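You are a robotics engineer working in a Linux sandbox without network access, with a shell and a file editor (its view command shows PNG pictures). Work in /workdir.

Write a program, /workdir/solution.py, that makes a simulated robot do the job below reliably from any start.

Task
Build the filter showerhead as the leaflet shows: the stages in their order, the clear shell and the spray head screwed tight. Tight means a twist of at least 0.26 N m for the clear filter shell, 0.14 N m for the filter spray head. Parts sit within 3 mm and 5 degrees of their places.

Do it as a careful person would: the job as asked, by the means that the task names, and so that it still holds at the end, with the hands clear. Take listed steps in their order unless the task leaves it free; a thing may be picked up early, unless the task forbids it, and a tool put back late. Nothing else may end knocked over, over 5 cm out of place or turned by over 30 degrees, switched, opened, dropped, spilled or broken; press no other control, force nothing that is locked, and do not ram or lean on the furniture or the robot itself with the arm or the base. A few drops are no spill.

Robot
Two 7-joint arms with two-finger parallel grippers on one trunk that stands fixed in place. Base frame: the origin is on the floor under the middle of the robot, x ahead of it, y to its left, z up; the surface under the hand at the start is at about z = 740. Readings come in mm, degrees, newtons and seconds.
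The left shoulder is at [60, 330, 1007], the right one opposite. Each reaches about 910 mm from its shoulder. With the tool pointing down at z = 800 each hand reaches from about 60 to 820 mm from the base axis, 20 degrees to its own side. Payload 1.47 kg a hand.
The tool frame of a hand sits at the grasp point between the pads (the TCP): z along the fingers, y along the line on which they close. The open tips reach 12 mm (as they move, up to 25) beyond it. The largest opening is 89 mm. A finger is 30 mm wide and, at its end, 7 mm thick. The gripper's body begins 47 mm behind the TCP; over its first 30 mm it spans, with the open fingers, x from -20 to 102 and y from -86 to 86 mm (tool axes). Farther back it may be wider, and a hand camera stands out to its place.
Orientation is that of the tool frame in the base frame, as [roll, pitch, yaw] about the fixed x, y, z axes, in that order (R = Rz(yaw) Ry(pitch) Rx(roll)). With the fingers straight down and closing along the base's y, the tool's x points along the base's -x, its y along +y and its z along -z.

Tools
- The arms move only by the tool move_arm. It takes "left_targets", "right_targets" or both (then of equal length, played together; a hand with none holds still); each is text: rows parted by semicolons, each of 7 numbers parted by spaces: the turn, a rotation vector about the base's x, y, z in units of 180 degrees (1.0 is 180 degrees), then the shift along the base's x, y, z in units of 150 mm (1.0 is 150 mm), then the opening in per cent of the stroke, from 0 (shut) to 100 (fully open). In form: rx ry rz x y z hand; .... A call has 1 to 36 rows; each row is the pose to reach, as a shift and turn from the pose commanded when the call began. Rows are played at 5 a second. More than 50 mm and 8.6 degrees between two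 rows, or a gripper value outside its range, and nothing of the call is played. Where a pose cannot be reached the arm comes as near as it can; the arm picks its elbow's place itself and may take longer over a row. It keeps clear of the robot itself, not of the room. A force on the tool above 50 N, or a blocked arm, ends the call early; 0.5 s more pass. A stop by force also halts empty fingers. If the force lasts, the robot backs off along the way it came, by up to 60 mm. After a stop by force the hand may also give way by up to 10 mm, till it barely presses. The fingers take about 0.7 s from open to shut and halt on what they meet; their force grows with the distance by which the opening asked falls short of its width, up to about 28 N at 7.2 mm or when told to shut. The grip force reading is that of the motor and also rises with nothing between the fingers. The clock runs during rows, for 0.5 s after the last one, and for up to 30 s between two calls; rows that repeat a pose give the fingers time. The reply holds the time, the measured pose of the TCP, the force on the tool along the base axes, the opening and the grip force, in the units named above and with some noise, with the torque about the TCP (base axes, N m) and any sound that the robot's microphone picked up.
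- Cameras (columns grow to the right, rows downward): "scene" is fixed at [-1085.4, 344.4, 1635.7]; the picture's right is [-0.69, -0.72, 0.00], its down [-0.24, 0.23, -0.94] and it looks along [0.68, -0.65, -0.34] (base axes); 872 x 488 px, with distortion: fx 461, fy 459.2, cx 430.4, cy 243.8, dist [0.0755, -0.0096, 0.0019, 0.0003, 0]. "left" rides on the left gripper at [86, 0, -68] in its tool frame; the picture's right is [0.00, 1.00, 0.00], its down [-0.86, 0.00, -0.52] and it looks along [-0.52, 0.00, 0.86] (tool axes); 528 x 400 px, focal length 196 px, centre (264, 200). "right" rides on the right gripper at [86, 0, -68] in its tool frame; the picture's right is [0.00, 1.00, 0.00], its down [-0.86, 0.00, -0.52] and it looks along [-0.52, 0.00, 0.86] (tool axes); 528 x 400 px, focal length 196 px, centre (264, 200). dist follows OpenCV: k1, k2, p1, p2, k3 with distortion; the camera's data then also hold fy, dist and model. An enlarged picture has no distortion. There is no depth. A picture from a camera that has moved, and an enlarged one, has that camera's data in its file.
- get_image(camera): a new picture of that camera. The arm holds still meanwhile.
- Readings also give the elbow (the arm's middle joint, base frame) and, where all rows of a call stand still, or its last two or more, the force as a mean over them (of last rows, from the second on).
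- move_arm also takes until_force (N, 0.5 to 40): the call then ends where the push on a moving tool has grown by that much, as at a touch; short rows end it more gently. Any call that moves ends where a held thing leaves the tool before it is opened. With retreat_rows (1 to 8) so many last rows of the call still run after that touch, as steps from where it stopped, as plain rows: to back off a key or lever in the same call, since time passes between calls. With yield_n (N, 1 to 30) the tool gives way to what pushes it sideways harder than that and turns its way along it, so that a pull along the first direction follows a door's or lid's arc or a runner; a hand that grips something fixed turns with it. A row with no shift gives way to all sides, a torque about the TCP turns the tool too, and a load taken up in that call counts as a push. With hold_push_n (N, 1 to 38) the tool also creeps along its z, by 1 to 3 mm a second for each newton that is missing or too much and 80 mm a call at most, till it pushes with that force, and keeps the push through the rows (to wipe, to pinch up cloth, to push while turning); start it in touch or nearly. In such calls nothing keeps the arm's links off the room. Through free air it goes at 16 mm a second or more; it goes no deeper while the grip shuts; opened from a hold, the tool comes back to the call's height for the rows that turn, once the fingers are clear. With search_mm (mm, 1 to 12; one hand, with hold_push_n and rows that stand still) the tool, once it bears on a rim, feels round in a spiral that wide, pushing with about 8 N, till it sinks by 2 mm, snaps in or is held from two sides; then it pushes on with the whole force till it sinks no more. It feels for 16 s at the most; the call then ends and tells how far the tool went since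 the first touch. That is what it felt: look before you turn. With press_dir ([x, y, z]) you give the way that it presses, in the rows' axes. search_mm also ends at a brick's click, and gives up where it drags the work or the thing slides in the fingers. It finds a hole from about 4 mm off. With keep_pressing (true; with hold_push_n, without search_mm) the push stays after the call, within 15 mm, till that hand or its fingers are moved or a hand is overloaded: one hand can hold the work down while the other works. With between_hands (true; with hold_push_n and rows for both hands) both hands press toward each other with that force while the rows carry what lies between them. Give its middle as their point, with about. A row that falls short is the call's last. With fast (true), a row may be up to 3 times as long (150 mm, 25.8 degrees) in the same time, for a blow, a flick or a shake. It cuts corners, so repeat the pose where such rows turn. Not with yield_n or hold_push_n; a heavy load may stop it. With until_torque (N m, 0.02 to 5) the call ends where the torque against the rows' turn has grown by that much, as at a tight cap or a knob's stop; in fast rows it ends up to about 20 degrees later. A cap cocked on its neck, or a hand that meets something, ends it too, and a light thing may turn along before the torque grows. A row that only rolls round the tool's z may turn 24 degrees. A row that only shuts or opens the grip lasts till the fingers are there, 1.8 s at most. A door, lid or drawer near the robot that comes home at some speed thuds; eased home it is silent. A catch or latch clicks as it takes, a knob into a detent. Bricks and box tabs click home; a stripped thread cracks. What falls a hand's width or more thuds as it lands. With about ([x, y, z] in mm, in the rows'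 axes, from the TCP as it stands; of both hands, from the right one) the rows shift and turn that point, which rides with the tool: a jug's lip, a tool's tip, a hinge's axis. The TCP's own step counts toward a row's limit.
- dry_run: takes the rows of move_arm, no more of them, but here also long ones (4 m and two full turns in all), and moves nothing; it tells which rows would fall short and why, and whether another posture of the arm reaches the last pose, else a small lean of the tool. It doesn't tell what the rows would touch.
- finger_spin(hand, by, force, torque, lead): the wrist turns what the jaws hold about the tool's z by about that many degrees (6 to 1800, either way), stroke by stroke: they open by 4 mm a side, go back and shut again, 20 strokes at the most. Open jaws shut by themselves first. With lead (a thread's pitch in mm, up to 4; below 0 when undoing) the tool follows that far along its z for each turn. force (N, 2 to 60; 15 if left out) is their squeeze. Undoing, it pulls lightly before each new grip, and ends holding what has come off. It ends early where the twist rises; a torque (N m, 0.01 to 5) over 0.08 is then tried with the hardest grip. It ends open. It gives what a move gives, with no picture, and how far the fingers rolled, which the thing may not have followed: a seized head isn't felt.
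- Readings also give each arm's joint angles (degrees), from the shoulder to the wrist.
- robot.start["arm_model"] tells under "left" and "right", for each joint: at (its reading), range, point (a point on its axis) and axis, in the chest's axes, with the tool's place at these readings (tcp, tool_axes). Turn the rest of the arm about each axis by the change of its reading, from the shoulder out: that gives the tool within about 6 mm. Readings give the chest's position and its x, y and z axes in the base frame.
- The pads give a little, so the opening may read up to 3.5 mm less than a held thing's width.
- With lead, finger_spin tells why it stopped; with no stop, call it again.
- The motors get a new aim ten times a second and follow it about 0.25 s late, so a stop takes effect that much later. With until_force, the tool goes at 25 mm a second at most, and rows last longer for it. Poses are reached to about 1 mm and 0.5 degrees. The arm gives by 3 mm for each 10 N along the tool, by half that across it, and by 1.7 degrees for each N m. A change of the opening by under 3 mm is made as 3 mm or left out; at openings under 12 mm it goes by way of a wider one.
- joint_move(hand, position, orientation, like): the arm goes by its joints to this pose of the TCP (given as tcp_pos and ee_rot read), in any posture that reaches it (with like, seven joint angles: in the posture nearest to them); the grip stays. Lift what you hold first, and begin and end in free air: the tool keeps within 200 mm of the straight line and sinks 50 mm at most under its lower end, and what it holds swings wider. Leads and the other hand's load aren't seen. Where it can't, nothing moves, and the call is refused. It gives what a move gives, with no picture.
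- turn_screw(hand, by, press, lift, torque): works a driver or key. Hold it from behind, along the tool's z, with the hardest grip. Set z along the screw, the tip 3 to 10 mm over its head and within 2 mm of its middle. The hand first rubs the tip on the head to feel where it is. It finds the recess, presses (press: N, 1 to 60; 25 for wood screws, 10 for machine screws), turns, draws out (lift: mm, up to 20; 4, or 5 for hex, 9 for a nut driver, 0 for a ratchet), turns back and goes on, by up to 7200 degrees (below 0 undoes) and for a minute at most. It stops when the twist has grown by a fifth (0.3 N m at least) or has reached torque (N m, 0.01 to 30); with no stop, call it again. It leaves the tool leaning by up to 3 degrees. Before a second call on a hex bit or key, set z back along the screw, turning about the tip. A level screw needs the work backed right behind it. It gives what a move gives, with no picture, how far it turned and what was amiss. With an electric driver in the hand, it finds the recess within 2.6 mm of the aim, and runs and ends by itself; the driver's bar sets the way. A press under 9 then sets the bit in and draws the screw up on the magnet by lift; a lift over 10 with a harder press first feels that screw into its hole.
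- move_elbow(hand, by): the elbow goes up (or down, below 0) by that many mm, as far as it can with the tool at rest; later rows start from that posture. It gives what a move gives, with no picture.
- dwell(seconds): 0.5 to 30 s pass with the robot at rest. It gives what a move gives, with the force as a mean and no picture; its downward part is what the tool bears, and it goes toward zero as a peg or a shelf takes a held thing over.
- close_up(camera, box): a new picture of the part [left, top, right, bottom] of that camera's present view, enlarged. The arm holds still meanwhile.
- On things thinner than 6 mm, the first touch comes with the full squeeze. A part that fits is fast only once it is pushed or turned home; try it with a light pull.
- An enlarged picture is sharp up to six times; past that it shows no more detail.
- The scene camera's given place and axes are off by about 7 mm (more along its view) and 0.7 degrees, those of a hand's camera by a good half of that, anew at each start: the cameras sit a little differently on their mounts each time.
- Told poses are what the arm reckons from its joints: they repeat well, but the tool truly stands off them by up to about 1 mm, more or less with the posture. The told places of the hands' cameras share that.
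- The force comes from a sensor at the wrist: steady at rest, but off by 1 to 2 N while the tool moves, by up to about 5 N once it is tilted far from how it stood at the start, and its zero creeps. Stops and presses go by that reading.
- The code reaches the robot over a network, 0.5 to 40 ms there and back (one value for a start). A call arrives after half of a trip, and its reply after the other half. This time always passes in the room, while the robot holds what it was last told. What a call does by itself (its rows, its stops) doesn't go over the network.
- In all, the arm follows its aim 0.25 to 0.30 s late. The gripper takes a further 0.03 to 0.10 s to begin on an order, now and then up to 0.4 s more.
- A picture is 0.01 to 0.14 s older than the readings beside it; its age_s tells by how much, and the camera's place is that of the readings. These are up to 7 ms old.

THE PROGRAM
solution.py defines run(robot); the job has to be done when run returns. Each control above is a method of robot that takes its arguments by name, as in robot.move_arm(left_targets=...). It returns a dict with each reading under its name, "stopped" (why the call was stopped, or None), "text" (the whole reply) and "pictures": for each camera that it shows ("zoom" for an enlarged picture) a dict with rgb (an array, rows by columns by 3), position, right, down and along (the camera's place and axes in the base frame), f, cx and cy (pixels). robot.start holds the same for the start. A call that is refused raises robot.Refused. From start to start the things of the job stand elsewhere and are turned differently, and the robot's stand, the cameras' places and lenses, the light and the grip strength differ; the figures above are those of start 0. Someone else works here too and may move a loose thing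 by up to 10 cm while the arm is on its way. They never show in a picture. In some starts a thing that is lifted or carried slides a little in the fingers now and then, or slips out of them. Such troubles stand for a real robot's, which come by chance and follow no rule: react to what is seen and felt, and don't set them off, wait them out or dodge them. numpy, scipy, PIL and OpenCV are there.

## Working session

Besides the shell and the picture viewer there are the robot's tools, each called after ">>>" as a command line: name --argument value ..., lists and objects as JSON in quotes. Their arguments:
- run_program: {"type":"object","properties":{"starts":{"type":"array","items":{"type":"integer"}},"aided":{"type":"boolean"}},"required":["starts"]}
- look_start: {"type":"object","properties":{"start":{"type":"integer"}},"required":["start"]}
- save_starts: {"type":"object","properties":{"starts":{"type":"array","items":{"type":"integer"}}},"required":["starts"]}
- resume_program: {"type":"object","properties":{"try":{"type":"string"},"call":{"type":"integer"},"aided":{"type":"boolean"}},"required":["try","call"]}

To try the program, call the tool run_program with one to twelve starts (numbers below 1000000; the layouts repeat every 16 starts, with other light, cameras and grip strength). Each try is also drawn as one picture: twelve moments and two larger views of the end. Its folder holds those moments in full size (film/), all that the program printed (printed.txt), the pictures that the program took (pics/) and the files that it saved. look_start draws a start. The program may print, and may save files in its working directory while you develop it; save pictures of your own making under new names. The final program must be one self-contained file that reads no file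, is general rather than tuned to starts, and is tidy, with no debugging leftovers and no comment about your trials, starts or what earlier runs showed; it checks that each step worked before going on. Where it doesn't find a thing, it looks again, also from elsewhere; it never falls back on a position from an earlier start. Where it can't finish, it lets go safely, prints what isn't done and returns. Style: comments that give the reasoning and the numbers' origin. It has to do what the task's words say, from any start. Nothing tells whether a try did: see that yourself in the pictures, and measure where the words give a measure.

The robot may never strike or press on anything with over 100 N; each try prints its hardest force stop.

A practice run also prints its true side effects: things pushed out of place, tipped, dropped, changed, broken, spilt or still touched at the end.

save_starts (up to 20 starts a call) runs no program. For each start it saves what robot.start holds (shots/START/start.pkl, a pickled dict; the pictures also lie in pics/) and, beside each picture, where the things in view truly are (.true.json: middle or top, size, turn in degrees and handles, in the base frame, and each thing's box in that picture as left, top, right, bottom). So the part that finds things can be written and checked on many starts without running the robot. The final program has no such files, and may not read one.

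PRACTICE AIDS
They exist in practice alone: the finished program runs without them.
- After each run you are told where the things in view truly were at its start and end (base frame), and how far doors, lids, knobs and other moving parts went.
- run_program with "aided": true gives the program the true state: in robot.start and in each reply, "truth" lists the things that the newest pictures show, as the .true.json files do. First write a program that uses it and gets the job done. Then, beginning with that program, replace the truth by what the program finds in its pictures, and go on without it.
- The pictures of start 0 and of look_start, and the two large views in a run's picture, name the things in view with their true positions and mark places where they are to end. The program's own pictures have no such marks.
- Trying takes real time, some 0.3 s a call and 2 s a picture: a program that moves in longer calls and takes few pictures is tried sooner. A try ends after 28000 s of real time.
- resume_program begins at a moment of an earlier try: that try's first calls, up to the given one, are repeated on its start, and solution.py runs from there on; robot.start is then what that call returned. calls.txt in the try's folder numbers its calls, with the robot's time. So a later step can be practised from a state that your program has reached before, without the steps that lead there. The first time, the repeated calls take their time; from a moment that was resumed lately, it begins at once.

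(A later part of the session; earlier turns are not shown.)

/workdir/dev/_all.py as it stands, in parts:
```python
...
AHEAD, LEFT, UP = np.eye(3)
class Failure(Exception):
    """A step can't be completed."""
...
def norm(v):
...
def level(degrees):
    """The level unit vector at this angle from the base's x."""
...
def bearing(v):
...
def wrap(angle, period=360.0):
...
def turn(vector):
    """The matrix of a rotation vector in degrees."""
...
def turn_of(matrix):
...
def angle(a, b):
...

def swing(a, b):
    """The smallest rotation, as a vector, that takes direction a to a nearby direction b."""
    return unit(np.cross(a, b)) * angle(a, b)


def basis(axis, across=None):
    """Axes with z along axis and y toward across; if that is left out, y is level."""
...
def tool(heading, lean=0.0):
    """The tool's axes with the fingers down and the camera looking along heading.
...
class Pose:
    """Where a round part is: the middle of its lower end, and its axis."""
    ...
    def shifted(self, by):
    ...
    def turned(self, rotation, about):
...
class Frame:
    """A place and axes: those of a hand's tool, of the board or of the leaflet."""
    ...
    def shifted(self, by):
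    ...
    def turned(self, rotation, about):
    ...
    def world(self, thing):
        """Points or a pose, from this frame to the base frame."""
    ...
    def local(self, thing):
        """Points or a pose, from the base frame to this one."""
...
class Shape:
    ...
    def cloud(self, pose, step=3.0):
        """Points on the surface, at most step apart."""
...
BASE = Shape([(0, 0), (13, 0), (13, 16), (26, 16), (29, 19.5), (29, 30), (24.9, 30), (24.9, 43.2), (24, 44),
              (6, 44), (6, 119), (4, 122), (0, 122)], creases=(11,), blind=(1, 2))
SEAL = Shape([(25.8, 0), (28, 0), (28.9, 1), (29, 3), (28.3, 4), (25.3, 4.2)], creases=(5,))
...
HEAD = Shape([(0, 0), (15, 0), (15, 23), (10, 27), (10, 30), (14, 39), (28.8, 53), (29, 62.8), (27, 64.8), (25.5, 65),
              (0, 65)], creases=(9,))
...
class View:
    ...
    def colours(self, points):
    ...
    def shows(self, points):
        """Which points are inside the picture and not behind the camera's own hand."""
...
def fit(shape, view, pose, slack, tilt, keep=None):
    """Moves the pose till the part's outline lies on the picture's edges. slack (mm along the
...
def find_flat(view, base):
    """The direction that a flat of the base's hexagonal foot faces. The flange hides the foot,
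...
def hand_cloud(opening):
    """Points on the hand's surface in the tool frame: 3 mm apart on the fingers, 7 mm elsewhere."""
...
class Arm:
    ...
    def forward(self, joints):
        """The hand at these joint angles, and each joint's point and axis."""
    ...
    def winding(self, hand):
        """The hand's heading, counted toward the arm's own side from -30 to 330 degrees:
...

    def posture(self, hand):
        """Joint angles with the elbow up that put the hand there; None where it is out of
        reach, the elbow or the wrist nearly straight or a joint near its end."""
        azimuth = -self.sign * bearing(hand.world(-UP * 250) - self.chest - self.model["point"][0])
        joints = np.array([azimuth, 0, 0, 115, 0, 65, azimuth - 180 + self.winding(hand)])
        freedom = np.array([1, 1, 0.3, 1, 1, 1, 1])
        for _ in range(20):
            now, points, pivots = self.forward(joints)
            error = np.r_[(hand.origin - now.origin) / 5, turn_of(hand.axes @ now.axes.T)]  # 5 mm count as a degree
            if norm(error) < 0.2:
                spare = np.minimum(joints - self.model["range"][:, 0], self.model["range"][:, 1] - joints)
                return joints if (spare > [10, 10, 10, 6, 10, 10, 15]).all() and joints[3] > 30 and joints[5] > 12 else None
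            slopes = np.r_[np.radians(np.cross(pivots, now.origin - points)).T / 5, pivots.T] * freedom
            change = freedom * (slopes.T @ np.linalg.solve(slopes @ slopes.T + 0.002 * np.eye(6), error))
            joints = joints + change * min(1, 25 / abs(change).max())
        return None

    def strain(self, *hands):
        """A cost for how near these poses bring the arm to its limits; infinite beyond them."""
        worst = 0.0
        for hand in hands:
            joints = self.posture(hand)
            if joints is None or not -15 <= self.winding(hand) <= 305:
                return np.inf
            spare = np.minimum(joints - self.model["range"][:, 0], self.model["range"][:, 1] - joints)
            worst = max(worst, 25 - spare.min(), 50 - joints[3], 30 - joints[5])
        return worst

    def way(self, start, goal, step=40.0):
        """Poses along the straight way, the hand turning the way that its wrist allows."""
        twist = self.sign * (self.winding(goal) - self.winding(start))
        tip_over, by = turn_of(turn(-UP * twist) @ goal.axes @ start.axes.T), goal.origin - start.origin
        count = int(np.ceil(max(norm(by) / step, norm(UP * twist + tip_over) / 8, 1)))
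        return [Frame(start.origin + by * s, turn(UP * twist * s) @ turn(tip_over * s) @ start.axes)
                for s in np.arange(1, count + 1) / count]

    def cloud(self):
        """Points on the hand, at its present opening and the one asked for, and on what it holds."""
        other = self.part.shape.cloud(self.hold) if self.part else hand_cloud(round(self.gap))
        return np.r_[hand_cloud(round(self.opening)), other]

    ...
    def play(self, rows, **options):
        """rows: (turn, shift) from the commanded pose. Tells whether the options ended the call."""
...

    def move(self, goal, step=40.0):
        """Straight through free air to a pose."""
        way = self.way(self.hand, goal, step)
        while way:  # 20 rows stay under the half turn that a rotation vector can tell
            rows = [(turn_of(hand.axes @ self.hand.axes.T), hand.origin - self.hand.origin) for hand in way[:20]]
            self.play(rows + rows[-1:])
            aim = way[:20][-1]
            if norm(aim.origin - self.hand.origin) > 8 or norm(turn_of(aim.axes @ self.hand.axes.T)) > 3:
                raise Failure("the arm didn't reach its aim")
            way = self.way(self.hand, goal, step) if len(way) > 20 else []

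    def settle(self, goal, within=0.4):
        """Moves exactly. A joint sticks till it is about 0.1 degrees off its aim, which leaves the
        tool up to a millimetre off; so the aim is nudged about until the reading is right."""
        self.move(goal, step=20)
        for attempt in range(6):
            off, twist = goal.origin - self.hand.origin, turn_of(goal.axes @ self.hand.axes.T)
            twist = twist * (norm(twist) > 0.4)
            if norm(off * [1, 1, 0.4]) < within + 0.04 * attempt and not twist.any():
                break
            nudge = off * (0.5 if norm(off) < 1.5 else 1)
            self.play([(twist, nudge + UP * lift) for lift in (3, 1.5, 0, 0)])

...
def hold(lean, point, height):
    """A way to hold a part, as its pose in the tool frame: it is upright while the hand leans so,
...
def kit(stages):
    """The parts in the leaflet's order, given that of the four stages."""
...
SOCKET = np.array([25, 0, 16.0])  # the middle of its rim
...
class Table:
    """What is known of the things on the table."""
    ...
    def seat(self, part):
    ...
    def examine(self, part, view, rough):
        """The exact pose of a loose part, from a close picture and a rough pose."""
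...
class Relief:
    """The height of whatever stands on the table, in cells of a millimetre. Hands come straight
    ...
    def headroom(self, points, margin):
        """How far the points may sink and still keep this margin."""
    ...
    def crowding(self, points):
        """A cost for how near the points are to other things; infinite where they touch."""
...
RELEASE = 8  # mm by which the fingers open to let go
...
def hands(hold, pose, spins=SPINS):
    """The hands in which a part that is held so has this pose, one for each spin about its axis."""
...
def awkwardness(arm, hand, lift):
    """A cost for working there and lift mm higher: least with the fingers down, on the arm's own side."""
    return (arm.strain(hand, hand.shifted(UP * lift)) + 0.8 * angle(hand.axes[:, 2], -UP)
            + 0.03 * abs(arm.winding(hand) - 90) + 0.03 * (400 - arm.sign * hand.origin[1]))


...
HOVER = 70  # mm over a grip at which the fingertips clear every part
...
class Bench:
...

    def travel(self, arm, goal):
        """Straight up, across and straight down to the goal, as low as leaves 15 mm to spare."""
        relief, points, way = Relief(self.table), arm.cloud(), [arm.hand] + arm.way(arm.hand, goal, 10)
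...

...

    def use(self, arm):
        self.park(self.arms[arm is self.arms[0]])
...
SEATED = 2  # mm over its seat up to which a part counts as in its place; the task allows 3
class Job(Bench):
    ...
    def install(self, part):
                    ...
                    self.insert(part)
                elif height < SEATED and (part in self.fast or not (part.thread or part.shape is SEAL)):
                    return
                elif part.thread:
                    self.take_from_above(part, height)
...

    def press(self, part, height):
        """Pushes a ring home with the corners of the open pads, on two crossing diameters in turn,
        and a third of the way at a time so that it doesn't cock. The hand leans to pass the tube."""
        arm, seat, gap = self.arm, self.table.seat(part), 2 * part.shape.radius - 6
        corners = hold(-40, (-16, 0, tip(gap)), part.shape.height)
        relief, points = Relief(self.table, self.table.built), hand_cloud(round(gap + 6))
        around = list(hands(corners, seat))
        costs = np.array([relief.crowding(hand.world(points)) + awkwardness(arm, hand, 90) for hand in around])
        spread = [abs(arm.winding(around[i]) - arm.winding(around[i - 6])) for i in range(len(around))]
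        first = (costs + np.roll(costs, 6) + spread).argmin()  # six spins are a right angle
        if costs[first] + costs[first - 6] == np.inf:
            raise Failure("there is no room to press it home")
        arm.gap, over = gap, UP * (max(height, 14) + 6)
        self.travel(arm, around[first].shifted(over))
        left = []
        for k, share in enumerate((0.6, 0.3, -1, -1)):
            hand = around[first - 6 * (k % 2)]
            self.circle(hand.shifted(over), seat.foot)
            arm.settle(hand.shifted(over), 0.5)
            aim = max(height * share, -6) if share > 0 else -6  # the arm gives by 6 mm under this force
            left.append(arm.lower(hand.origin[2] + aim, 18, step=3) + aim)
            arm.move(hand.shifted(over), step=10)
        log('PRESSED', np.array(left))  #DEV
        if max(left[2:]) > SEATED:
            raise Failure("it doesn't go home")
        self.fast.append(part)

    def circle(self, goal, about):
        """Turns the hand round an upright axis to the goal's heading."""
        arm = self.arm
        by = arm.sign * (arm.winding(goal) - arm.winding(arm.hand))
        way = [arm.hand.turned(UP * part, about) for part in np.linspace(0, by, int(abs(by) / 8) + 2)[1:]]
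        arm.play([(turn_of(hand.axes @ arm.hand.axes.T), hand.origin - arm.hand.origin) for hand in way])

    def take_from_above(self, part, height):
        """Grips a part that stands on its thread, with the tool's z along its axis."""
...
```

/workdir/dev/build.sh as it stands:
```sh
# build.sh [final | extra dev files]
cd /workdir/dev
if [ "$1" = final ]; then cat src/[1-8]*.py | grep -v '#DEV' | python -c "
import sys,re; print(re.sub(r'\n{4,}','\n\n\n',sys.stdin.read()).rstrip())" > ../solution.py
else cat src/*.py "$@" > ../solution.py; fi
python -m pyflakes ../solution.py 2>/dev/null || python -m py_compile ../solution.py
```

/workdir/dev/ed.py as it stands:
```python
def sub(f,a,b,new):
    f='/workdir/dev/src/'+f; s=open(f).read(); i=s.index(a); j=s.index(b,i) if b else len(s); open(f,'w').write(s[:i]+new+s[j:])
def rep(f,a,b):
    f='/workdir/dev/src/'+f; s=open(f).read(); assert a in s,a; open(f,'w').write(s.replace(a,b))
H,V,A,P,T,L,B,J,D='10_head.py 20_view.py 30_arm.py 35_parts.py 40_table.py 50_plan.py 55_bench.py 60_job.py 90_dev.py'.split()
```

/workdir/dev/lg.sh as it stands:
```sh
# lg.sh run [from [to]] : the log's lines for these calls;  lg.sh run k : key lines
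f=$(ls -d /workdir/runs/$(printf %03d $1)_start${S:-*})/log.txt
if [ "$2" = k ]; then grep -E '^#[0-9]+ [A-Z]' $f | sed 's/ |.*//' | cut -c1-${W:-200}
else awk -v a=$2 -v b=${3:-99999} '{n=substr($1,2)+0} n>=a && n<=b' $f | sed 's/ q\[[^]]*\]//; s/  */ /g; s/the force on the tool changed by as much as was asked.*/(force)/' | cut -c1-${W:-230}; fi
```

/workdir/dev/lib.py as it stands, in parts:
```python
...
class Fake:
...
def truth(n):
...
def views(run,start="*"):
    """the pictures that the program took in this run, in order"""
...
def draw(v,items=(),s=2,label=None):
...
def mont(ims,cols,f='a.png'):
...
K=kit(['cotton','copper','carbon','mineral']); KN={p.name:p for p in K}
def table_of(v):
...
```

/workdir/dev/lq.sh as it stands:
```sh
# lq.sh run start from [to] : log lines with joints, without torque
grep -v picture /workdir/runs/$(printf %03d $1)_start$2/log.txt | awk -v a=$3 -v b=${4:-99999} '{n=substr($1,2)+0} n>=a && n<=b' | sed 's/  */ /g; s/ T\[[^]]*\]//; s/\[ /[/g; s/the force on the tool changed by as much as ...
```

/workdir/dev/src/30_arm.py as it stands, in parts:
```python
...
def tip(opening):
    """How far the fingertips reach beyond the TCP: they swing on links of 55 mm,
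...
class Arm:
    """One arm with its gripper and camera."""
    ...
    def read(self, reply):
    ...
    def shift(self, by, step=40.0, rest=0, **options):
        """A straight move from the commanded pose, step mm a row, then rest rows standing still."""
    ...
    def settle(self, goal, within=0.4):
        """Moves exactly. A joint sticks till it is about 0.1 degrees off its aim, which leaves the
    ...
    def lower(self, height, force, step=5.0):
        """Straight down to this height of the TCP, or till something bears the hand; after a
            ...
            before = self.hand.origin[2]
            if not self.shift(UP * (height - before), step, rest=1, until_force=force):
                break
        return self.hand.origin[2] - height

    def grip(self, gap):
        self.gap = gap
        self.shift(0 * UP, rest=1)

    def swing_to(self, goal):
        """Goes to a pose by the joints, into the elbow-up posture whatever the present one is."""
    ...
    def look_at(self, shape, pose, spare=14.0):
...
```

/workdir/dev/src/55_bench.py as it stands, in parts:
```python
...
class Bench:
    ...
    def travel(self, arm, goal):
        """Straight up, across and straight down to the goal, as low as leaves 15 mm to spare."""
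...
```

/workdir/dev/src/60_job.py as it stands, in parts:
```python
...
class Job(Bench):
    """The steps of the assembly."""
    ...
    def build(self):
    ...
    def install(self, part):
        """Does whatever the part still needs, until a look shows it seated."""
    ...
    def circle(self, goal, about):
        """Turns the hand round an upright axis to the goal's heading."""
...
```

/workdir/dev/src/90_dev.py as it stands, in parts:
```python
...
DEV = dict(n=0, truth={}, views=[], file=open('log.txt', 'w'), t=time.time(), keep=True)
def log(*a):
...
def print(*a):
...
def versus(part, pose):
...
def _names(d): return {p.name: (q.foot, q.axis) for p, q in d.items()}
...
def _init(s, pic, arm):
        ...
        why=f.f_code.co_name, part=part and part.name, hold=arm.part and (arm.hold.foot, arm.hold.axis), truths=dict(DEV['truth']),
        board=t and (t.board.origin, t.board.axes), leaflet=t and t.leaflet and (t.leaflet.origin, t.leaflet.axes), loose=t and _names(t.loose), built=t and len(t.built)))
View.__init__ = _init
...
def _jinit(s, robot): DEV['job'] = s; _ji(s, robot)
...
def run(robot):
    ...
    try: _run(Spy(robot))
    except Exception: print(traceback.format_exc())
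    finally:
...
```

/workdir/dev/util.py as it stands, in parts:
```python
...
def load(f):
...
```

```bash
cd /workdir/dev; W=200 sh lq.sh 40 2 103 116; echo; S=7 W=170 sh lg.sh 40 k | tail -28
```

```text
#104 frame [525.45 -145.36 747.47] -1.79 73 0.96
#104 still spray head 0.81 1.3
#104 still lower screen 0.97 0.0
#104 still upper screen 0.98 0.0
#104 still shell 0.85 6.1
#104 still seal 0.99 0.0
#104 still cotton stage 0.9 0.0
#104 still copper stage 0.94 1.3
#104 still carbon stage 0.83 1.3
#104 still mineral stage 0.93 0.0
#104 still restrictor 0.81 1.2
#105 candidate shell [702.8 -307.1 777.2] ax[-0.98 0.17 -0.02] q0.86 -> [703.8 -301.7 774.9] ax[-1. 0.09 -0. ] q0.91 ERR[0.6 -0.5 -0.3] true tilt 90 yaw -95.0
#105 like 0.93 speckle 0.026
#106 move<travel<park<use l t144 p[329.7 430.5 1067.7] w60 tilt0 F[-0.1 -0.3 -0.2] op88.7 g0.1 q[-19 -38 -1 133 -1 84 -140]
#106 PLAN seal right 115 hold 0 winding 105 gap 22
#107 move<travel<pick r t147 p[416. -18. 849.1] w105 tilt48 F[0.4 -0.3 -0.5] op23.2 g0.1 q[30 3 5 143 102 30 -134]
#108 INSPECT seal [443.8 -18.1 754.3] ax[-0. -0. 1.] q0.86 -> [443.9 -17.6 754.9] ax[-0. -0. 1.] q0.81 ERR[0.9 0.4 0. ] true tilt 0 yaw -92.0
#109 move<settle<pick r t149 p[416.2 -17.2 839.6] w105 tilt48 F[0.3 -0.1 -0.3] op22.9 g0.1 q[30 5 5 143 104 30 -136]
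#110 shift<lower<pick r t152 p[416.5 -17.4 779.5] w105 tilt48 F[0.2 -0.1 -0.3] op22.9 g0.1 q[33 16 0 140 115 33 -150]
#111 THERE [-0.01 -0.09 -0. ] [443.9 -17.7 754.9] ax[0. 0. 1.] q0.81 ERR[0.9 0.3 0. ] true tilt 0 yaw -92.0
#112 shift<grip<pick r t153 p[416.5 -17.4 779.6] w105 tilt48 F[0.2 -0.1 -0.1] op3.6 g24.6 q[33 16 0 140 115 33 -150]
#113 shift<pick r t155 p[416.8 -16.9 800. ] w105 tilt48 F[0.1 0. -0.5] op0.0 g22.2 q[34 12 0 141 111 32 -145] stopped in row 4 (right hand): the held thing left the tool; the commanded pose is now the
#113 PRINT Trouble with the seal: the arm was stopped on its way: stopped in row 4 (right hand): the held thing left the tool; the commanded pose is now the measured one.
#114 shift<grip<let_go r t156 p[416.8 -16.9 800. ] w105 tilt48 F[0.1 -0.1 -0.4] op20.0 g0.2 q[34 12 0 141 112 32 -145]
#115 shift<let_go r t158 p[416.2 -17.3 870.1] w105 tilt48 F[0.2 0. -0.6] op20.0 g0.0 q[34 0 1 144 97 29 -127]
#116 move<travel<vantage<height_on_stack r t161 p[550.9 -73.8 903.9] w90 tilt15 F[-0.2 0. -0.3] op20.0 g0.1 q[39 26 -8 93 -10 70 -54]

#90 HOLD base [568.5 -39.2 774. ] ax[ 0. -0.  1.] q0.81 -> [568.9 -39.  774.4] ax[0.01 0.   1.  ] q0.82 ERR[ 0.2  1.1 -0.6] true tilt 0 yaw 146.0
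#97 LOWERED base short 14.8 ERR[ 0.3  0.4 -0.6] true tilt 1 yaw 145.0
#99 HOLD base [568.5 -39.7 773.3] ax[-0.    0.01  1.  ] q0.82 -> [568.6 -40.2 773.4] ax[-0.    0.01  1.  ] q0.80 ERR[ 0.5  0.6 -0.6] true tilt 1 yaw 144.0
#103 LOWERED base short 15.0 ERR[ 0.8  0.2 -0.4] true tilt 1 yaw 144.0
#105 HOLD base [569.1 -40.  773.6] ax[ 0. -0.  1.] q0.80 -> [568.6 -40.  773.6] ax[ 0.01 -0.    1.  ] q0.83 ERR[ 0.2  0.9 -0.4] true tilt 1 yaw 144.0
#110 LOWERED base short 15.3 ERR[ 0.1  1.3 -0.1] true tilt 1 yaw 149.0
#112 HOLD base [569.8 -39.2 773.3] ax[-0.    0.01  1.  ] q0.83 -> [569.9 -39.5 773.7] ax[-0.    0.01  1.  ] q0.83 ERR[ 0.8  1.  -0.3] true tilt 0 yaw 149.0
#116 LOWERED base short 15.0 ERR[ 0.7  0.4 -0.4] true tilt 0 yaw 150.0
#118 HOLD base [567.3 -39.6 772.8] ax[ 0.01 -0.    1.  ] q0.83 -> [567.8 -39.6 773. ] ax[-0.  0.  1.] q0.83 ERR[0.7 0.6 0. ] true tilt 0 yaw 150.0
#122 LOWERED base short 0.4 ERR[0.  0.8 0. ] true tilt 0 yaw 149.0
#126 STACK base [ 0.16 -0.97 -0.38] [569.1 -40.2 747.2] ax[-0.    0.01  1.  ] q0.78 ERR[ 0.1  0.1 -0.8] true tilt 0 yaw 149.0
#126 PRINT The base is in its place.
#133 PLAN seal left 120 hold 1 winding 75 gap 22
#135 INSPECT seal [458.7  85.2 754.5] ax[-0. -0.  1.] q0.85 -> [458.9  84.7 754.6] ax[0. 0. 1.] q0.82 ERR[-0.1  0.7 -0.3] true tilt 0 yaw -90.0
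#140 THERE [ 0.12 -0.32  0.09] [459.1  84.4 754.7] ax[-0.  0.  1.] q0.81 ERR[ 0.1  0.4 -0.2] true tilt 0 yaw -90.0
#142 PLACING seal 70 winding 90 fall 18.8
#144 LOCATE base [ 0.04 -0.61  0.49] [569.  -39.9 748.1] ax[-0. -0.  1.] q0.78 ERR[0.  0.1 0.1] true tilt 0 yaw 149.0
#146 HOLD seal [569.3 -40.  889.5] ax[-0. -0.  1.] q0.81 -> [569.8 -39.6 890.7] ax[-0.01 -0.01  1.  ] q0.83 ERR[ 0.8  0.3 -0.2] true tilt 3 yaw -75.0
#152 LOWERED seal short -0.1 ERR[ 0.2  0.2 -0.8] true tilt 3 yaw -75.0
#157 STACK seal [ 0.55  1.04 11.08] [569.6 -38.8 788.7] ax[ 0.07 -0.    1.  ] q0.91 ERR[ 0.7  1.2 -0.2] true tilt 5 yaw -75.0
#157 PRINT Trouble with the seal: there is no room to press it home.
#159 STACK seal [ 0.25 -0.11 13.58] [569.3 -40.  791.2] ax[ 0.02 -0.02  1.  ] q0.56 ERR[ 0.3 -0.   2.3] true tilt 5 yaw -75.0
#159 PRINT Trouble with the seal: there is no room to press it home.
#161 STACK seal [ 0.54  1.11 10.97] [569.6 -38.7 788.6] ax[0.07 0.   1.  ] q0.92 ERR[ 0.7  1.3 -0.3] true tilt 5 yaw -75.0
#161 PRINT Trouble with the seal: there is no room to press it home.
#163 STACK seal [ 0.38  1.08 10.83] [569.4 -38.8 788.4] ax[ 0.07 -0.    1.  ] q0.92 ERR[ 0.6  1.2 -0.5] true tilt 5 yaw -75.0
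#163 PRINT Trouble with the seal: there is no room to press it home.
#163 PRINT Stopped: the seal can't be put in its place. Not in place: seal, lower screen, cotton stage, copper stage, carbon stage, mineral stage, upper screen, shell, re
```

```bash
cd /workdir/dev; cat > resume.py <<'EOF'
"""resume.py run start call [extra.py] : dev build that goes on from the state at the last picture up to this call"""
import sys,pickle,base64,os,glob
run,start,call=map(int,sys.argv[1:4])
V=[v for v in pickle.load(open(f'/workdir/runs/{run:03d}_start{start}/views.pkl','rb')) if v['n']<=call]
v=V[-1]; s=pickle.load(open(f'/workdir/shots/{start if os.path.exists(f"/workdir/shots/{start}") else start%16}/start.pkl','rb'))
per={side:[w for w in V if w['side']==side][-1] for side in ('left','right')}
st=dict(n=call,v={k:v[k] for k in ('board','leaflet','loose','built','side')},fast=v.get('fast',[]),per={k:{q:w[q] for q in ('mount','offset','brown')} for k,w in per.items()},model=V[0].get('model') or s['arm_model'],
  lens=V[0].get('lens') or {k:{q:s['pictures'][k][q] for q in ('f','cx','cy')} for k in per})
open('/workdir/dev/_res.py','w').write(f'''
import base64
RES = pickle.loads(base64.b64decode({base64.b64encode(pickle.dumps(st))!r}))
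def _resumed(s, robot):
    robot.start = dict(robot.start, arm_model=RES['model'], pictures={{k: dict(l, rgb=np.zeros((400, 528, 3))) for k, l in RES['lens'].items()}})
    _jinit(s, robot); v = RES['v']; DEV['n'] = RES['n']
    s.parts = kit(['cotton', 'copper', 'carbon', 'mineral']); s.table = Table(Frame(*v['board'])); s.table.leaflet = Frame(*v['leaflet'])
    s.table.built = s.parts[:v['built']]; s.table.loose = {{p: Pose(*v['loose'][p.name]) for p in s.parts if p.name in v['loose']}}
    s.fast = [p for p in s.parts if p.name in RES['fast']]
    for a in s.arms:
        a.mount_error, a.offset, a.brown = (RES['per'][a.side][q] for q in ('mount', 'offset', 'brown')); a.read(robot.start); a.gap = a.opening
        if a.side == v['side']: s.arm = a
Job.__init__ = _resumed
def _build(self):
    for part in self.parts[len(self.table.built):]:
        self.install(part); self.table.built.append(part); print(f"The {{part.name}} is in its place.")
        if part.name == globals().get('LAST'): raise SystemError('stop')
Job.build = _build
''')
os.system('sh /workdir/dev/build.sh _res.py '+' '.join(sys.argv[4:]))
EOF
python - <<'EOF'
from ed import *
rep(D,"loose=t and _names(t.loose), built=t and len(t.built)))","loose=t and _names(t.loose), built=t and len(t.built), fast=[p.name for p in job.fast]))\n    if len(DEV['views']) == 1: DEV['views'][0].update(model=arm.robot.start['arm_model'], lens={a.side: {q: a.lens[q] for q in ('f', 'cx', 'cy')} for a in job.arms})")
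EOF
cat > t14.py <<'EOF'
from lib import *
W=pickle.load(open('frames.pkl','rb'))
for n in range(16):
    s=W[n][0].world(SOCKET); r=Fake(n); arms=Arm(r,'left'),Arm(r,'right')
    print(n,s.round(),'leaflet dist',round(-W[n][1].local(s)[0]), 'chest',arms[0].chest.round())
print(arms[0].model['range'])
EOF
python t14.py
```

```text
0 [560. -90. 764.] leaflet dist 205 chest [   0.    0. 1007.]
1 [469.   9. 764.] leaflet dist 188 chest [  -0.   -0. 1007.]
2 [ 549. -146.  764.] leaflet dist 219 chest [  -0.   -0. 1007.]
3 [514.  14. 764.] leaflet dist 206 chest [  -0.    0. 1007.]
4 [610. -64. 764.] leaflet dist 190 chest [   0.    0. 1007.]
5 [469. -89. 764.] leaflet dist 167 chest [   0.   -0. 1007.]
6 [469. -41. 764.] leaflet dist 183 chest [   0.    0. 1007.]
7 [569. -40. 764.] leaflet dist 184 chest [  -0.   -0. 1007.]
8 [419. -40. 764.] leaflet dist 211 chest [   0.    0. 1007.]
9 [550.  55. 764.] leaflet dist 206 chest [  -0.    0. 1007.]
10 [519.  59. 764.] leaflet dist 209 chest [  -0.   -0. 1007.]
11 [469. -40. 764.] leaflet dist 186 chest [   0.    0. 1007.]
12 [609. -67. 764.] leaflet dist 187 chest [  -0.   -0. 1007.]
13 [419.  59. 764.] leaflet dist 170 chest [  -0.    0. 1007.]
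14 [516. -40. 764.] leaflet dist 191 chest [   0.    0. 1007.]
15 [419.  11. 764.] leaflet dist 181 chest [   0.   -0. 1007.]
[[-175.  175.]
 [-116.  118.]
 [-175.  175.]
 [  -3.  181.]
 [-175.  175.]
 [ -95.  178.]
 [-175.  175.]]
```

```bash
cd /workdir/dev; cat > x1.py <<'EOF'
def _build(self):
    part = self.parts[1]; arm = self.arm; seat = self.table.seat(part); gap = 45.5
    def at(x, h): 
        ax = tool(arm.sign * 90)
        return Frame(seat.at(part.shape.height + h) - ax @ np.array([x, 0, tip(gap)]), ax)
    arm.gap = gap
    self.travel(arm, at(28, 30))
    for k, aim in enumerate((5, 0, -5, -8, -8, -8)):
        x = (28, -28)[k % 2]
        arm.gap = gap
        arm.settle(at(x, 25), 0.5)
        left = arm.lower(at(x, aim).origin[2], 20, step=3) + aim
        arm.grip(gap + 12)
        arm.shift(UP * 30, step=15); arm.shift(at(x, 25).origin - arm.hand.origin)
        v = arm.look_at(part.shape, seat)
        log('PRESS', k, round(left, 1), versus(part, seat), DEV['truth']['base'])
    raise SystemError
Job.build = _build
EOF
python resume.py 40 1 118 x1.py
```

```text
(no output)
```

>>> resume_program --try "040_start1" --call 118 --aided true

```text
start 1: the program ran to its end; ended at 224 s after 48 calls; force stops 0; side effects: none; picture: runs/041_start1/film.png
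truly, at the start (base frame, mm): shower filter base middle [290.0, -61.0, 809.0], turned -109.0 degrees; filter housing seal middle [359.0, 134.0, 757.0], turned -90.0 degrees; steel filter screen middle [359.0, 225.0, 758.0], turned -90.0 degrees; cotton filter stage middle [530.0, -254.0, 755.0], turned -17.0 degrees; copper filter stage middle [560.0, 23.0, 755.0], turned 51.0 degrees; carbon filter stage middle [434.0, -77.0, 755.0], turned 95.0 degrees; mineral filter stage middle [415.0, 302.0, 747.0], turned -29.0 degrees; steel filter screen middle [359.0, -205.0, 758.0], turned -90.0 degrees; flow restrictor middle [298.0, 3.0, 757.0], turned -118.0 degrees; clear filter shell middle [523.0, -97.0, 776.0], turned -48.0 degrees; filter spray head middle [518.0, 167.0, 780.0], turned 16.0 degrees; brown work board middle [444.0, 10.0, 752.0], turned -90.0 degrees
truly, at the end (base frame, mm): shower filter base middle [469.0, 10.0, 809.0], turned -89.0 degrees; filter housing seal middle [470.0, 9.0, 787.0], turned -90.0 degrees; steel filter screen middle [359.0, 225.0, 758.0], turned -90.0 degrees; cotton filter stage middle [530.0, -254.0, 755.0], turned -17.0 degrees; copper filter stage middle [560.0, 23.0, 755.0], turned 51.0 degrees; carbon filter stage middle [434.0, -77.0, 755.0], turned 95.0 degrees; mineral filter stage middle [415.0, 302.0, 747.0], turned -29.0 degrees; steel filter screen middle [359.0, -205.0, 758.0], turned -90.0 degrees; flow restrictor middle [298.0, 3.0, 757.0], turned -118.0 degrees; clear filter shell middle [534.0, -87.0, 776.0], turned 38.0 degrees; filter spray head middle [518.0, 167.0, 780.0], turned 16.0 degrees; brown work board middle [444.0, 10.0, 752.0], turned -90.0 degrees; shower filter leaflet middle [754.0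, 7.0, 873.0], turned -97.0 degrees
#166 Traceback (most recent call last):
  File "solution.py", line 1544, in run
    try: _run(Spy(robot))
         ~~~~^^^^^^^^^^^^
  File "solution.py", line 1464, in run
    job.build()
    ~~~~~~~~~^^
  File "solution.py", line 1583, in _build
    raise SystemError
SystemError

166 calls 6 pictures 99 s, cpu 1
```

```bash
cd /workdir/dev; W=200 sh lq.sh 41 1 119 | grep -E 'lower|PRESS' | sed 's/ q\[[^]]*\]//; s/{.*//'
```

```text
#122 shift<lower<_build l t168 p[473.7 34.2 822.7] w90 tilt2 F[-1.8 2.6 19. ] op46.1 g0.0
#126 PRESS 0 17.0 ERR[-0.1 -0.9 -11.6] true tilt 1 yaw -92.0 
#130 shift<lower<_build l t179 p[469.2 -21.2 807.4] w90 tilt0 F[0.4 -2.4 2.5] op46.1 g2.0
#134 PRESS 1 1.7 ERR[-1.1 -0.9 -7.6] true tilt 11 yaw -89.0 
#137 shift<lower<_build l t187 p[472.3 34.1 822.5] w90 tilt2 F[-0.3 0.9 1.1] op45.5 g0.1 stopped in row 9 (left hand): (force)
#138 shift<lower<_build l t189 p[476.5 31. 822.2] w90 tilt3 F[0. 0.7 0.9] op45.5 g0.0 stopped in row 7 (left hand): (force)
#142 PRESS 2 16.5 ERR[-1.1 -0.9 -7.6] true tilt 11 yaw -90.0 
#146 shift<lower<_build l t199 p[470. -20.1 807.2] w90 tilt1 F[-3.7 2.9 16.4] op47.3 g4.0
#150 PRESS 3 1.5 ERR[-1.1 0.1 -6.6] true tilt 13 yaw -90.0 
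#154 shift<lower<_build l t209 p[472.8 34.2 822.7] w90 tilt2 F[0.3 0.6 0.8] op46.1 g0.0 stopped in row 9 (left hand): (force)
#155 shift<lower<_build l t211 p[477.4 31.5 822.3] w90 tilt3 F[-0.2 0.6 1.3] op46.1 g0.1 stopped in row 7 (left hand): (force)
#159 PRESS 4 16.6 ERR[-1.1 -0.9 -6.6] true tilt 13 yaw -90.0 
#162 shift<lower<_build l t219 p[470.1 -19.7 807.2] w90 tilt1 F[-4. 3.7 17.2] op47.6 g4.4
#166 PRESS 5 1.5 ERR[-1.1 0.1 -6.6] true tilt 13 yaw -90.0 
```

```bash
cd /workdir/dev; python - <<'EOF'
from ed import *
rep(D,"    except Exception: print(traceback.format_exc())","    except SystemError: pass\n    except Exception: print(traceback.format_exc())")
EOF
cat > x1.py <<'EOF'
def _build(self):
    part = self.parts[1]; arm = self.arm; seat = self.table.seat(part); gap = 45.5
    def at(w, h): 
        ax = tool(arm.sign * w)
        return Frame(seat.at(part.shape.height + h) - ax @ np.array([-28, 0, tip(gap)]), ax)
    arm.gap = gap
    self.travel(arm, at(0, 30))
    for k, aim in enumerate((5, -3, -8, -8, -8, -8)):
        x = (0, 180)[k % 2]
        arm.gap = gap
        if k: self.circle(at(x-(1 if x else -1), 25), seat.foot)
        arm.settle(at(x, 20), 0.5)
        left = arm.lower(at(x, aim).origin[2], 20, step=3) + aim
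        arm.grip(gap + 12)
        arm.shift(UP * 25, step=15); arm.shift(at(x, 22).origin - arm.hand.origin)
        v = arm.look_at(part.shape, seat)
        log('PRESS', k, round(left, 1), versus(part, seat), DEV['truth']['base'])
    raise SystemError
Job.build = _build
EOF
python resume.py 40 1 118 x1.py
```

```text
(no output)
```

>>> resume_program --try "040_start1" --call 118 --aided true

```text
start 1: the program ran to its end; ended at 250 s after 51 calls; force stops 0; side effects: none; picture: runs/042_start1/film.png
truly, at the start (base frame, mm): shower filter base middle [290.0, -61.0, 809.0], turned -109.0 degrees; filter housing seal middle [359.0, 134.0, 757.0], turned -90.0 degrees; steel filter screen middle [359.0, 225.0, 758.0], turned -90.0 degrees; cotton filter stage middle [530.0, -254.0, 755.0], turned -17.0 degrees; copper filter stage middle [560.0, 23.0, 755.0], turned 51.0 degrees; carbon filter stage middle [434.0, -77.0, 755.0], turned 95.0 degrees; mineral filter stage middle [415.0, 302.0, 747.0], turned -29.0 degrees; steel filter screen middle [359.0, -205.0, 758.0], turned -90.0 degrees; flow restrictor middle [298.0, 3.0, 757.0], turned -118.0 degrees; clear filter shell middle [523.0, -97.0, 776.0], turned -48.0 degrees; filter spray head middle [518.0, 167.0, 780.0], turned 16.0 degrees; brown work board middle [444.0, 10.0, 752.0], turned -90.0 degrees
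truly, at the end (base frame, mm): shower filter base middle [469.0, 10.0, 809.0], turned -90.0 degrees; filter housing seal middle [470.0, 9.0, 780.0], turned -92.0 degrees; steel filter screen middle [359.0, 225.0, 758.0], turned -90.0 degrees; cotton filter stage middle [530.0, -254.0, 755.0], turned -17.0 degrees; copper filter stage middle [560.0, 23.0, 755.0], turned 51.0 degrees; carbon filter stage middle [434.0, -77.0, 755.0], turned 95.0 degrees; mineral filter stage middle [415.0, 302.0, 747.0], turned -29.0 degrees; steel filter screen middle [359.0, -205.0, 758.0], turned -90.0 degrees; flow restrictor middle [298.0, 3.0, 757.0], turned -118.0 degrees; clear filter shell middle [534.0, -87.0, 776.0], turned 38.0 degrees; filter spray head middle [518.0, 167.0, 780.0], turned 16.0 degrees; brown work board middle [444.0, 10.0, 752.0], turned -90.0 degrees; shower filter leaflet middle [754.0, 7.0, 873.0], turned -97.0 degrees
169 calls 6 pictures 111 s, cpu 1
```

```bash
cd /workdir/dev; W=200 sh lq.sh 42 1 119 | grep -E 'lower|PRESS' | sed 's/ q\[[^]]*\]//; s/{.*//'
```

```text
#124 shift<lower<_build l t172 p[441.3 8.6 815.9] w0 tilt0 F[-3.4 3.2 9.2] op46.7 g2.8
#128 PRESS 0 10.2 ERR[-1.1 -0.9 -10.6] true tilt 1 yaw -92.0 
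#132 shift<lower<_build l t186 p[498. 7.8 806.9] w180 tilt0 F[-0.5 0.6 7.3] op46.1 g1.3
#136 PRESS 1 1.2 ERR[-1.1 -0.9 -5.6] true tilt 11 yaw -93.0 
#139 shift<lower<_build l t198 p[441.7 7.9 813.3] w0 tilt0 F[-2. 0.9 4.2] op45.2 g0.7 stopped in row 10 (left hand): (force)
#140 shift<lower<_build l t200 p[441.7 7.4 804.2] w0 tilt0 F[-5. 2.6 15.8] op46.7 g3.9
#144 PRESS 2 -1.5 ERR[-1.1 0.1 -0.6] true tilt 2 yaw -92.0 
#147 shift<lower<_build l t214 p[498. 8.9 804.4] w180 tilt0 F[-2.6 3.4 9.9] op46.1 g2.0
#151 PRESS 3 -1.3 ERR[-1.1 0.1 0.4] true tilt 0 yaw -92.0 
#156 shift<lower<_build l t229 p[440.9 8.8 804.4] w0 tilt0 F[-5.5 4.4 13.9] op46.7 g4.4
#160 PRESS 4 -1.3 ERR[-1.1 0.1 0.4] true tilt 0 yaw -91.0 
#165 shift<lower<_build l t245 p[497.4 8.4 804.2] w180 tilt1 F[-2.8 1.7 10.8] op46.4 g1.9
#169 PRESS 5 -1.5 ERR[-1.1 0.1 0.4] true tilt 0 yaw -92.0 
```

```bash
cd /workdir/dev; python - <<'EOF'
from ed import *
rep(H,'''def swing(a, b):''','''def slant(hand):
    """How far the fingers are from pointing straight down."""
    return angle(hand.axes[:, 2], -UP)


def swing(a, b):''')
sub(A,'    def posture(self, hand):','    def cloud(self):','''    def posture(self, hand):
        """Joint angles with the elbow up that put the hand there; None where it is out of reach."""
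        azimuth = -self.sign * bearing(hand.world(-UP * 250) - self.chest - self.model["point"][0])
        joints = np.array([azimuth, 0, 0, 115, 0, 65, azimuth - 180 + self.winding(hand)])
        freedom = np.array([1, 1, 0.3, 1, 1, 1, 1])
        for _ in range(20):
            now, points, pivots = self.forward(joints)
            error = np.r_[(hand.origin - now.origin) / 5, turn_of(hand.axes @ now.axes.T)]  # 5 mm count as a degree
            if norm(error) < 0.2:
                return joints
            slopes = np.r_[np.radians(np.cross(pivots, now.origin - points)).T / 5, pivots.T] * freedom
            change = freedom * (slopes.T @ np.linalg.solve(slopes @ slopes.T + 0.002 * np.eye(6), error))
            joints = joints + change * min(1, 25 / abs(change).max())
        return None

    def strain(self, *hands):
        """By how many degrees these poses bring the arm too near to a joint's end, a straight elbow
        or a straight wrist (where it flips over); infinite from 18 on."""
        worst = 0.0
        for hand in hands:
            joints = self.posture(hand)
            if joints is None or not -15 <= self.winding(hand) <= 305:
                return np.inf
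            spare = np.minimum(joints - self.model["range"][:, 0], self.model["range"][:, 1] - joints)
            wrist = joints[5] * np.sin(np.radians(max(abs(joints[4]), 90)))  # its least bend as the hand comes upright
            worst = max(worst, *([28, 28, 28, 24, 28, 28, 33] - spare), 48 - joints[3], 30 - wrist)
            if worst > 18:
                return np.inf
        return worst

    def way(self, start, goal, step=40.0):
        """Poses along the straight way, the hand turning the way that its wrist allows.
        A slanting hand comes upright for the turn, or the wrist might pass through straight."""
        twist = self.sign * (self.winding(goal) - self.winding(start))
        if min(slant(start), slant(goal)) > 20 and abs(twist) > 20:
            middle = Frame((start.origin + goal.origin) / 2, tool(self.sign * self.winding(start) + twist / 2))
            return self.way(start, middle, step) + self.way(middle, goal, step)
        tip_over, by = turn_of(turn(-UP * twist) @ goal.axes @ start.axes.T), goal.origin - start.origin
        count = int(np.ceil(max(norm(by) / step, norm(UP * twist + tip_over) / 8, 1)))
        return [Frame(start.origin + by * s, turn(UP * twist * s) @ turn(tip_over * s) @ start.axes)
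                for s in np.arange(1, count + 1) / count]

''')
sub(A,'    def move(self, goal, step=40.0):','    def settle(','''    def follow(self, way):
        """Through free air along these poses. Tells whether the hand got to the last."""
        for first in range(0, len(way), 20):  # 20 rows stay under the half turn that a rotation vector can tell
            leg = way[first:first + 20]
            self.play([(turn_of(hand.axes @ self.hand.axes.T), hand.origin - self.hand.origin) for hand in leg + leg[-1:]])
            if norm(leg[-1].origin - self.hand.origin) > 6 or norm(turn_of(leg[-1].axes @ self.hand.axes.T)) > 1.5:
                return False
        return True

''')
rep(A,"norm(UP * twist + tip_over) / 8, 1)))","norm(UP * twist + tip_over) / 7, 1)))")
rep(A,'''            self.move(goal, step=20)
        for attempt in range(6):
            off, twist = goal.origin - self.hand.origin, turn_of(goal.axes @ self.hand.axes.T)
''','''            self.follow(self.way(self.hand, goal, 20))
        for attempt in range(6):
            off, twist = goal.origin - self.hand.origin, turn_of(goal.axes @ self.hand.axes.T)
            if max(norm(off), norm(twist)) > 8:
                raise Failure("the arm doesn't reach its aim")
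''')
rep(A,'''            if not self.shift(UP * (height - before), step, rest=1, until_force=force):
                break
        return self.hand.origin[2] - height
''','''            if not self.shift(UP * (height - before), step, rest=1, until_force=force):
                break
        short = self.hand.origin[2] - height
        if short > 2 and not self.stopped:  # the arm has given way and still presses
            self.shift(UP * short)
        return short
''')
rep(L,"0.8 * angle(hand.axes[:, 2], -UP)","0.8 * slant(hand)")
rep(L,"return (arm.strain(hand,","return (2 * arm.strain(hand,")
sub(B,'    def travel(self, arm, goal):','    def use(','''    def route(self, arm, goal):
        """Straight up, across and straight down to the goal, as low as leaves 15 mm to spare."""
        relief, points, way = Relief(self.table), arm.cloud(), [arm.hand] + arm.way(arm.hand, goal)
        steps = [[start] + arm.way(start, end, 10) for start, end in zip(way, way[1:])]
        needed = [max(max(-relief.headroom(hand.world(points), 15), 15 - relief.headroom(hand.world(points), 2))
                      for hand in step) for step in steps]
        for first, last in sorted(itertools.product(range(0, 200, 10), repeat=2), key=sum):
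            lifts = np.linspace(first, last, len(way))
            across = [hand.shifted(UP * lift) for hand, lift in zip(way, lifts)]
            if (np.minimum(lifts[1:], lifts[:-1]) >= needed).all() and arm.strain(*across[:0:-2]) < np.inf:
                # A repeated pose keeps the lagging arm from cutting the corner.
                return (arm.way(arm.hand, across[0], 15) + across[not first:]
                        + (across[-1:] * 2 + arm.way(across[-1], goal, 15) if last else []))
        raise Failure("the arm has no free way")

    def travel(self, arm, goal):
        if arm.joints[5] < 0 or not arm.follow(self.route(arm, goal)):
            # The wrist has flipped over or the elbow has drifted. That is set right well away from the work.
            arm.shift(UP * np.clip(self.rest(arm).origin[2] - arm.hand.origin[2], 0, 200))
            arm.shift(self.rest(arm).origin - arm.hand.origin)
            arm.swing_to(self.rest(arm))
            if not arm.follow(self.route(arm, goal)):
                raise Failure("the arm doesn't reach its aim")

    def rest(self, arm):
        """In front of its own shoulder, out of the other arm's way."""
        return Frame([330, arm.sign * 430, self.table.board.origin[2] + 320], tool(arm.sign * 60))

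    def park(self, arm):
        rest = self.rest(arm)
        if norm(arm.hand.origin - rest.origin) > 20:
            self.travel(arm, rest)
            if abs(arm.posture(rest) - arm.joints).max() > 30:  # rows let the elbow drift
                arm.swing_to(rest)

''')
sub(J,'    def press(self, part, height):','    def take_from_above(','''    def press(self, part, height):
        """Pushes a part home with the fingertips. On a ring the hand has to stand 28 mm off the axis to pass
        the tube, so the pads' corners bear on one side only: they walk it down from two sides in turn."""
        seat, is_ring = self.table.seat(part), part.shape.profile[0, 0] > 0
        aside, gap = (28, 2 * np.sqrt((part.shape.radius - 2.5) ** 2 - (28 - 16) ** 2)) if is_ring else (0, 0)
        relief, points = Relief(self.table, self.table.built), hand_cloud(round(gap + RELEASE))
        around = list(hands(hold(0, (-aside, 0, tip(gap)), part.shape.height), seat))

        def cost(arm, pair):
            return sum(relief.crowding(hand.world(points + AHEAD * 2)) + awkwardness(arm, hand, HOVER) for hand in pair)

        arm, pair = min(itertools.product(self.arms, zip(around, around[len(around) // 2:])),
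                        key=lambda choice: cost(*choice) + 30 * (choice[0] is not self.arm))
        if cost(arm, pair) == np.inf:
            raise Failure("there is no room to press it home")
        over = UP * (max(height, 12) + 8)
        self.use(arm).gap = gap
        self.travel(arm, pair[0].shifted(over))
        left = []
        while len(left) < 2 or max(left[-2:]) > SEATED / 2:
            if len(left) == 8:
                raise Failure("it doesn't go home")
            hand, arm.gap = pair[len(left) % 2], gap
            by = arm.sign * (arm.winding(hand) - arm.winding(arm.hand))
            arm.follow([arm.hand.turned(UP * t, seat.foot) for t in np.linspace(0, by, int(abs(by) / 7) + 2)[1:]])
            arm.settle(hand.shifted(over), 0.5)
            # Half the way at first, so that it doesn't cock; later beyond the seat, as the arm gives by 4 mm for 10 N.
            aim = max(height / 2 - 2 - 7 * len(left), -14)
            left.append(arm.lower(hand.origin[2] + aim, 20 + 2 * len(left), step=3) + aim)
            arm.grip(gap + RELEASE)  # pads that have slipped onto the ring's side would lift everything
            arm.shift(hand.origin + over - arm.hand.origin, step=10)
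        log('PRESSED', np.array(left))  #DEV
        self.fast.append(part)

''')
rep(J,'''                elif height < SEATED and (part in self.fast or not (part.thread or part.shape is SEAL)):
                    return
''','''                elif part in self.fast and height < SEATED + 1.5:  # it felt home, and a look errs by that much
                    return
                elif height < SEATED and not (part.thread or part.shape is SEAL):
                    return
''')
EOF
grep -n "\.move(" src/*.py
cat > t15.py <<'EOF'
from lib import *
import _all; _all.log=lambda *a:0
for run,n in [(39,6)]+[(40,n) for n in (1,9,2,4,7)]:
    out=[]
    for v in views(run,n):
        i=v.info
        if i['part']=='base' and i['why'] in('inspect','pick','check_hold'):
            t=table_of(v); T=i['truths']['base']
            if i['why']=='check_hold': pose=fit(BASE,v,v.hand.world(Pose(*i['hold'])),(1,1,1),1.5)
            else: pose=t.examine(K[0],v,t.loose[K[0]])
            out.append(f"{i['why'][:4]} {wrap(bearing(find_flat(v,pose))-T['yaw'],60):.1f}")
    print(run,n,*out)
EOF
python t15.py
```

```text
39 6 insp 0.8 pick -0.0 chec 0.4
40 1 insp -0.4 pick -0.6 chec 0.4
40 9 insp 0.0 pick 0.3 chec 1.3
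40 2 insp 0.5 pick -0.2 chec 1.0 chec 0.6
40 4 insp 0.8 pick 0.9 chec -7.4
40 7 insp -0.1 pick 0.6 chec 0.0 chec 0.7 chec 1.4 chec 0.7 chec -0.1 chec 0.1
```

```bash
cd /workdir/dev; cat > t16.py <<'EOF'
from lib import *
import _all; _all.log=lambda *a:0
ims=[]
for run,n in [(40,4),(40,7),(40,9)]:
    v=[v for v in views(run,n) if v.info['part']=='base' and v.info['why']=='check_hold'][0]; i=v.info
    base=fit(BASE,v,v.hand.world(Pose(*i['hold'])),(1,1,1),1.5); view=v
    directions = level(90 + np.arange(-48, 48, 0.5)) @ basis(base.axis, view.eye - base.foot).T
    points = base.at(np.arange(44, 108, 0.25)[:, None])[:, None] + directions * 6
    u=view.colours(points)[::-1,:,::-1].astype(np.uint8); print(view.shows(points).mean(1).round(1)[::16])
    ims+=[draw(v,s=1),u]
mont(ims[::2]+ims[1::2],3)
EOF
python t16.py
```

```text
[1. 1. 1. 1. 1. 1. 1. 1. 1. 1. 1. 1. 1. 1. 1. 1.]
[1. 1. 1. 1. 1. 1. 1. 1. 1. 1. 1. 1. 1. 1. 1. 1.]
[1. 1. 1. 1. 1. 1. 1. 1. 1. 1. 1. 1. 1. 1. 1. 1.]
```

View /workdir/dev/a.png

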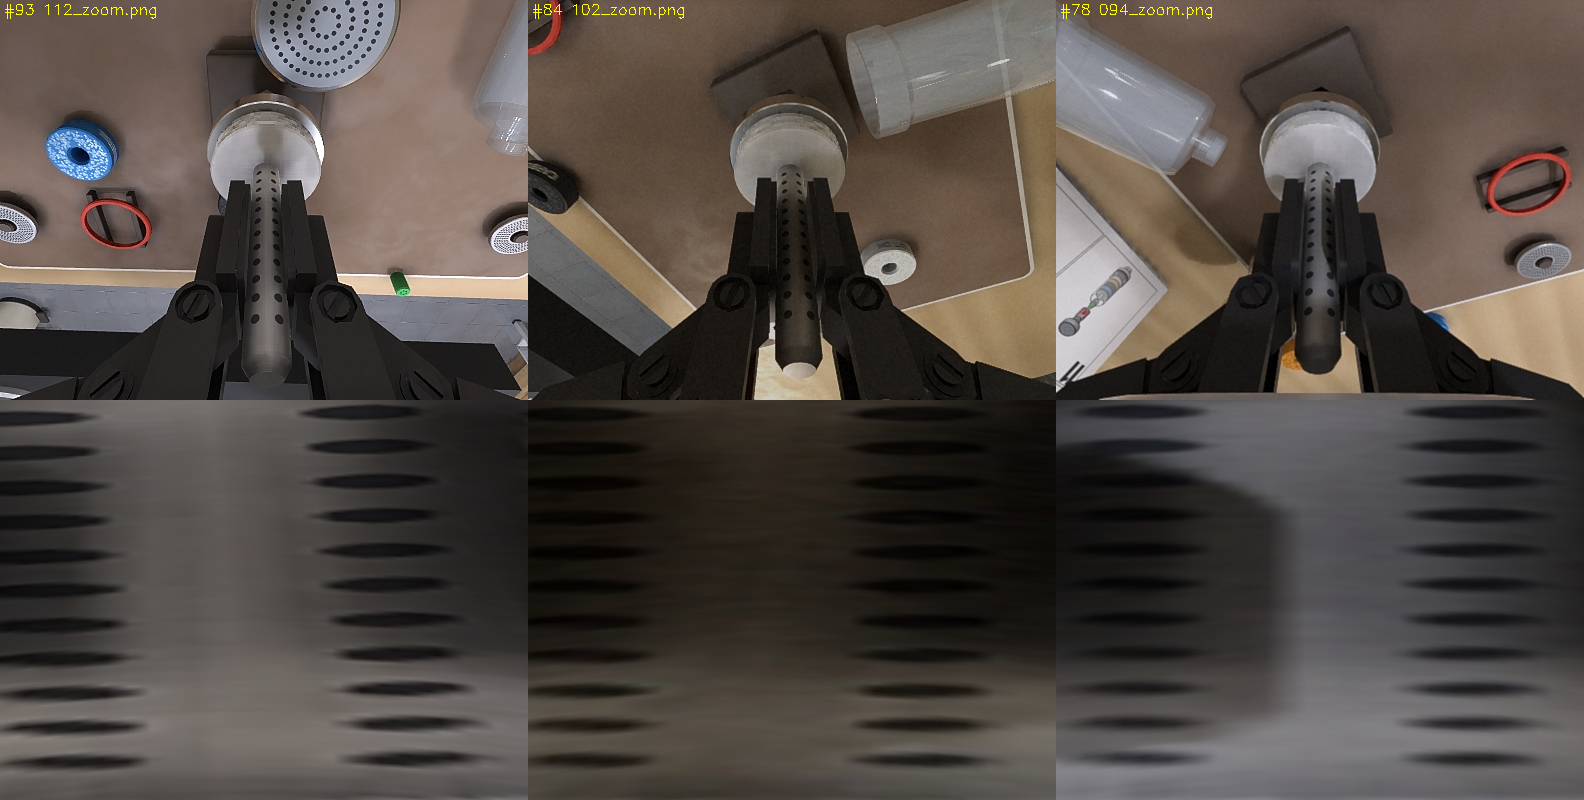

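```bash
cd /workdir/dev; cat > t16.py <<'EOF'
from lib import *
import _all; _all.log=lambda *a:0
ims=[]
for v in views(39,6):
    i=v.info
    if i['part']=='spray head' and i['why'] in ('inspect','check_hold','height_on_stack'):
        c=np.array(i['truths']['head']['centre'],float); 
        P=Pose(c-UP*32)
        if i['why']=='height_on_stack': P=table_of(v).seat(K[-1])
        if i['why']=='inspect': P.foot[2]=748
        f=fit(HEAD,v,P,(1,1,0.01 if i['why']!='check_hold' else 1),0.1); g=fit(HEAD,v,P,(.3,.3,3),1.5); print(i['why'],c,P,f,g)
        ims+=[draw(v,s=1.3),draw(v,[(HEAD,f)],s=1.3)]
mont(ims[::2]+ims[1::2],len(ims)//2)
EOF
python t16.py; python -c "
from lib import *
print(truth(6)['head'])"
```

```text
inspect [586. 222. 780.] [586. 222. 748.] ax[0. 0. 1.] q0.00 [586.4 221.6 748. ] ax[-0. -0.  1.] q0.35 [585.7 222.5 748.6] ax[ 0.01 -0.02  1.  ] q0.46
check_hold [469. -40. 955.] [469. -40. 923.] ax[0. 0. 1.] q0.00 [469.  -40.4 924. ] ax[ 0. -0.  1.] q0.72 [468.8 -40.  923.8] ax[ 0.01 -0.01  1.  ] q0.78
height_on_stack [469. -40. 916.] [469.  -40.6 884. ] ax[0. 0. 1.] q0.00 [469.7 -39.9 884. ] ax[-0. -0.  1.] q0.63 [469.6 -40.2 885.4] ax[ 0.   -0.01  1.  ] q0.86
{'name': 'filter spray head', 'centre': [586.0, 222.0, 780.0], 'size': [58.0, 58.0, 65.0], 'yaw': -98.0, 'tilt': 0, 'foot_top_z': [748.0, 813.0], 'box': [379, 216, 415, 249]}
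```

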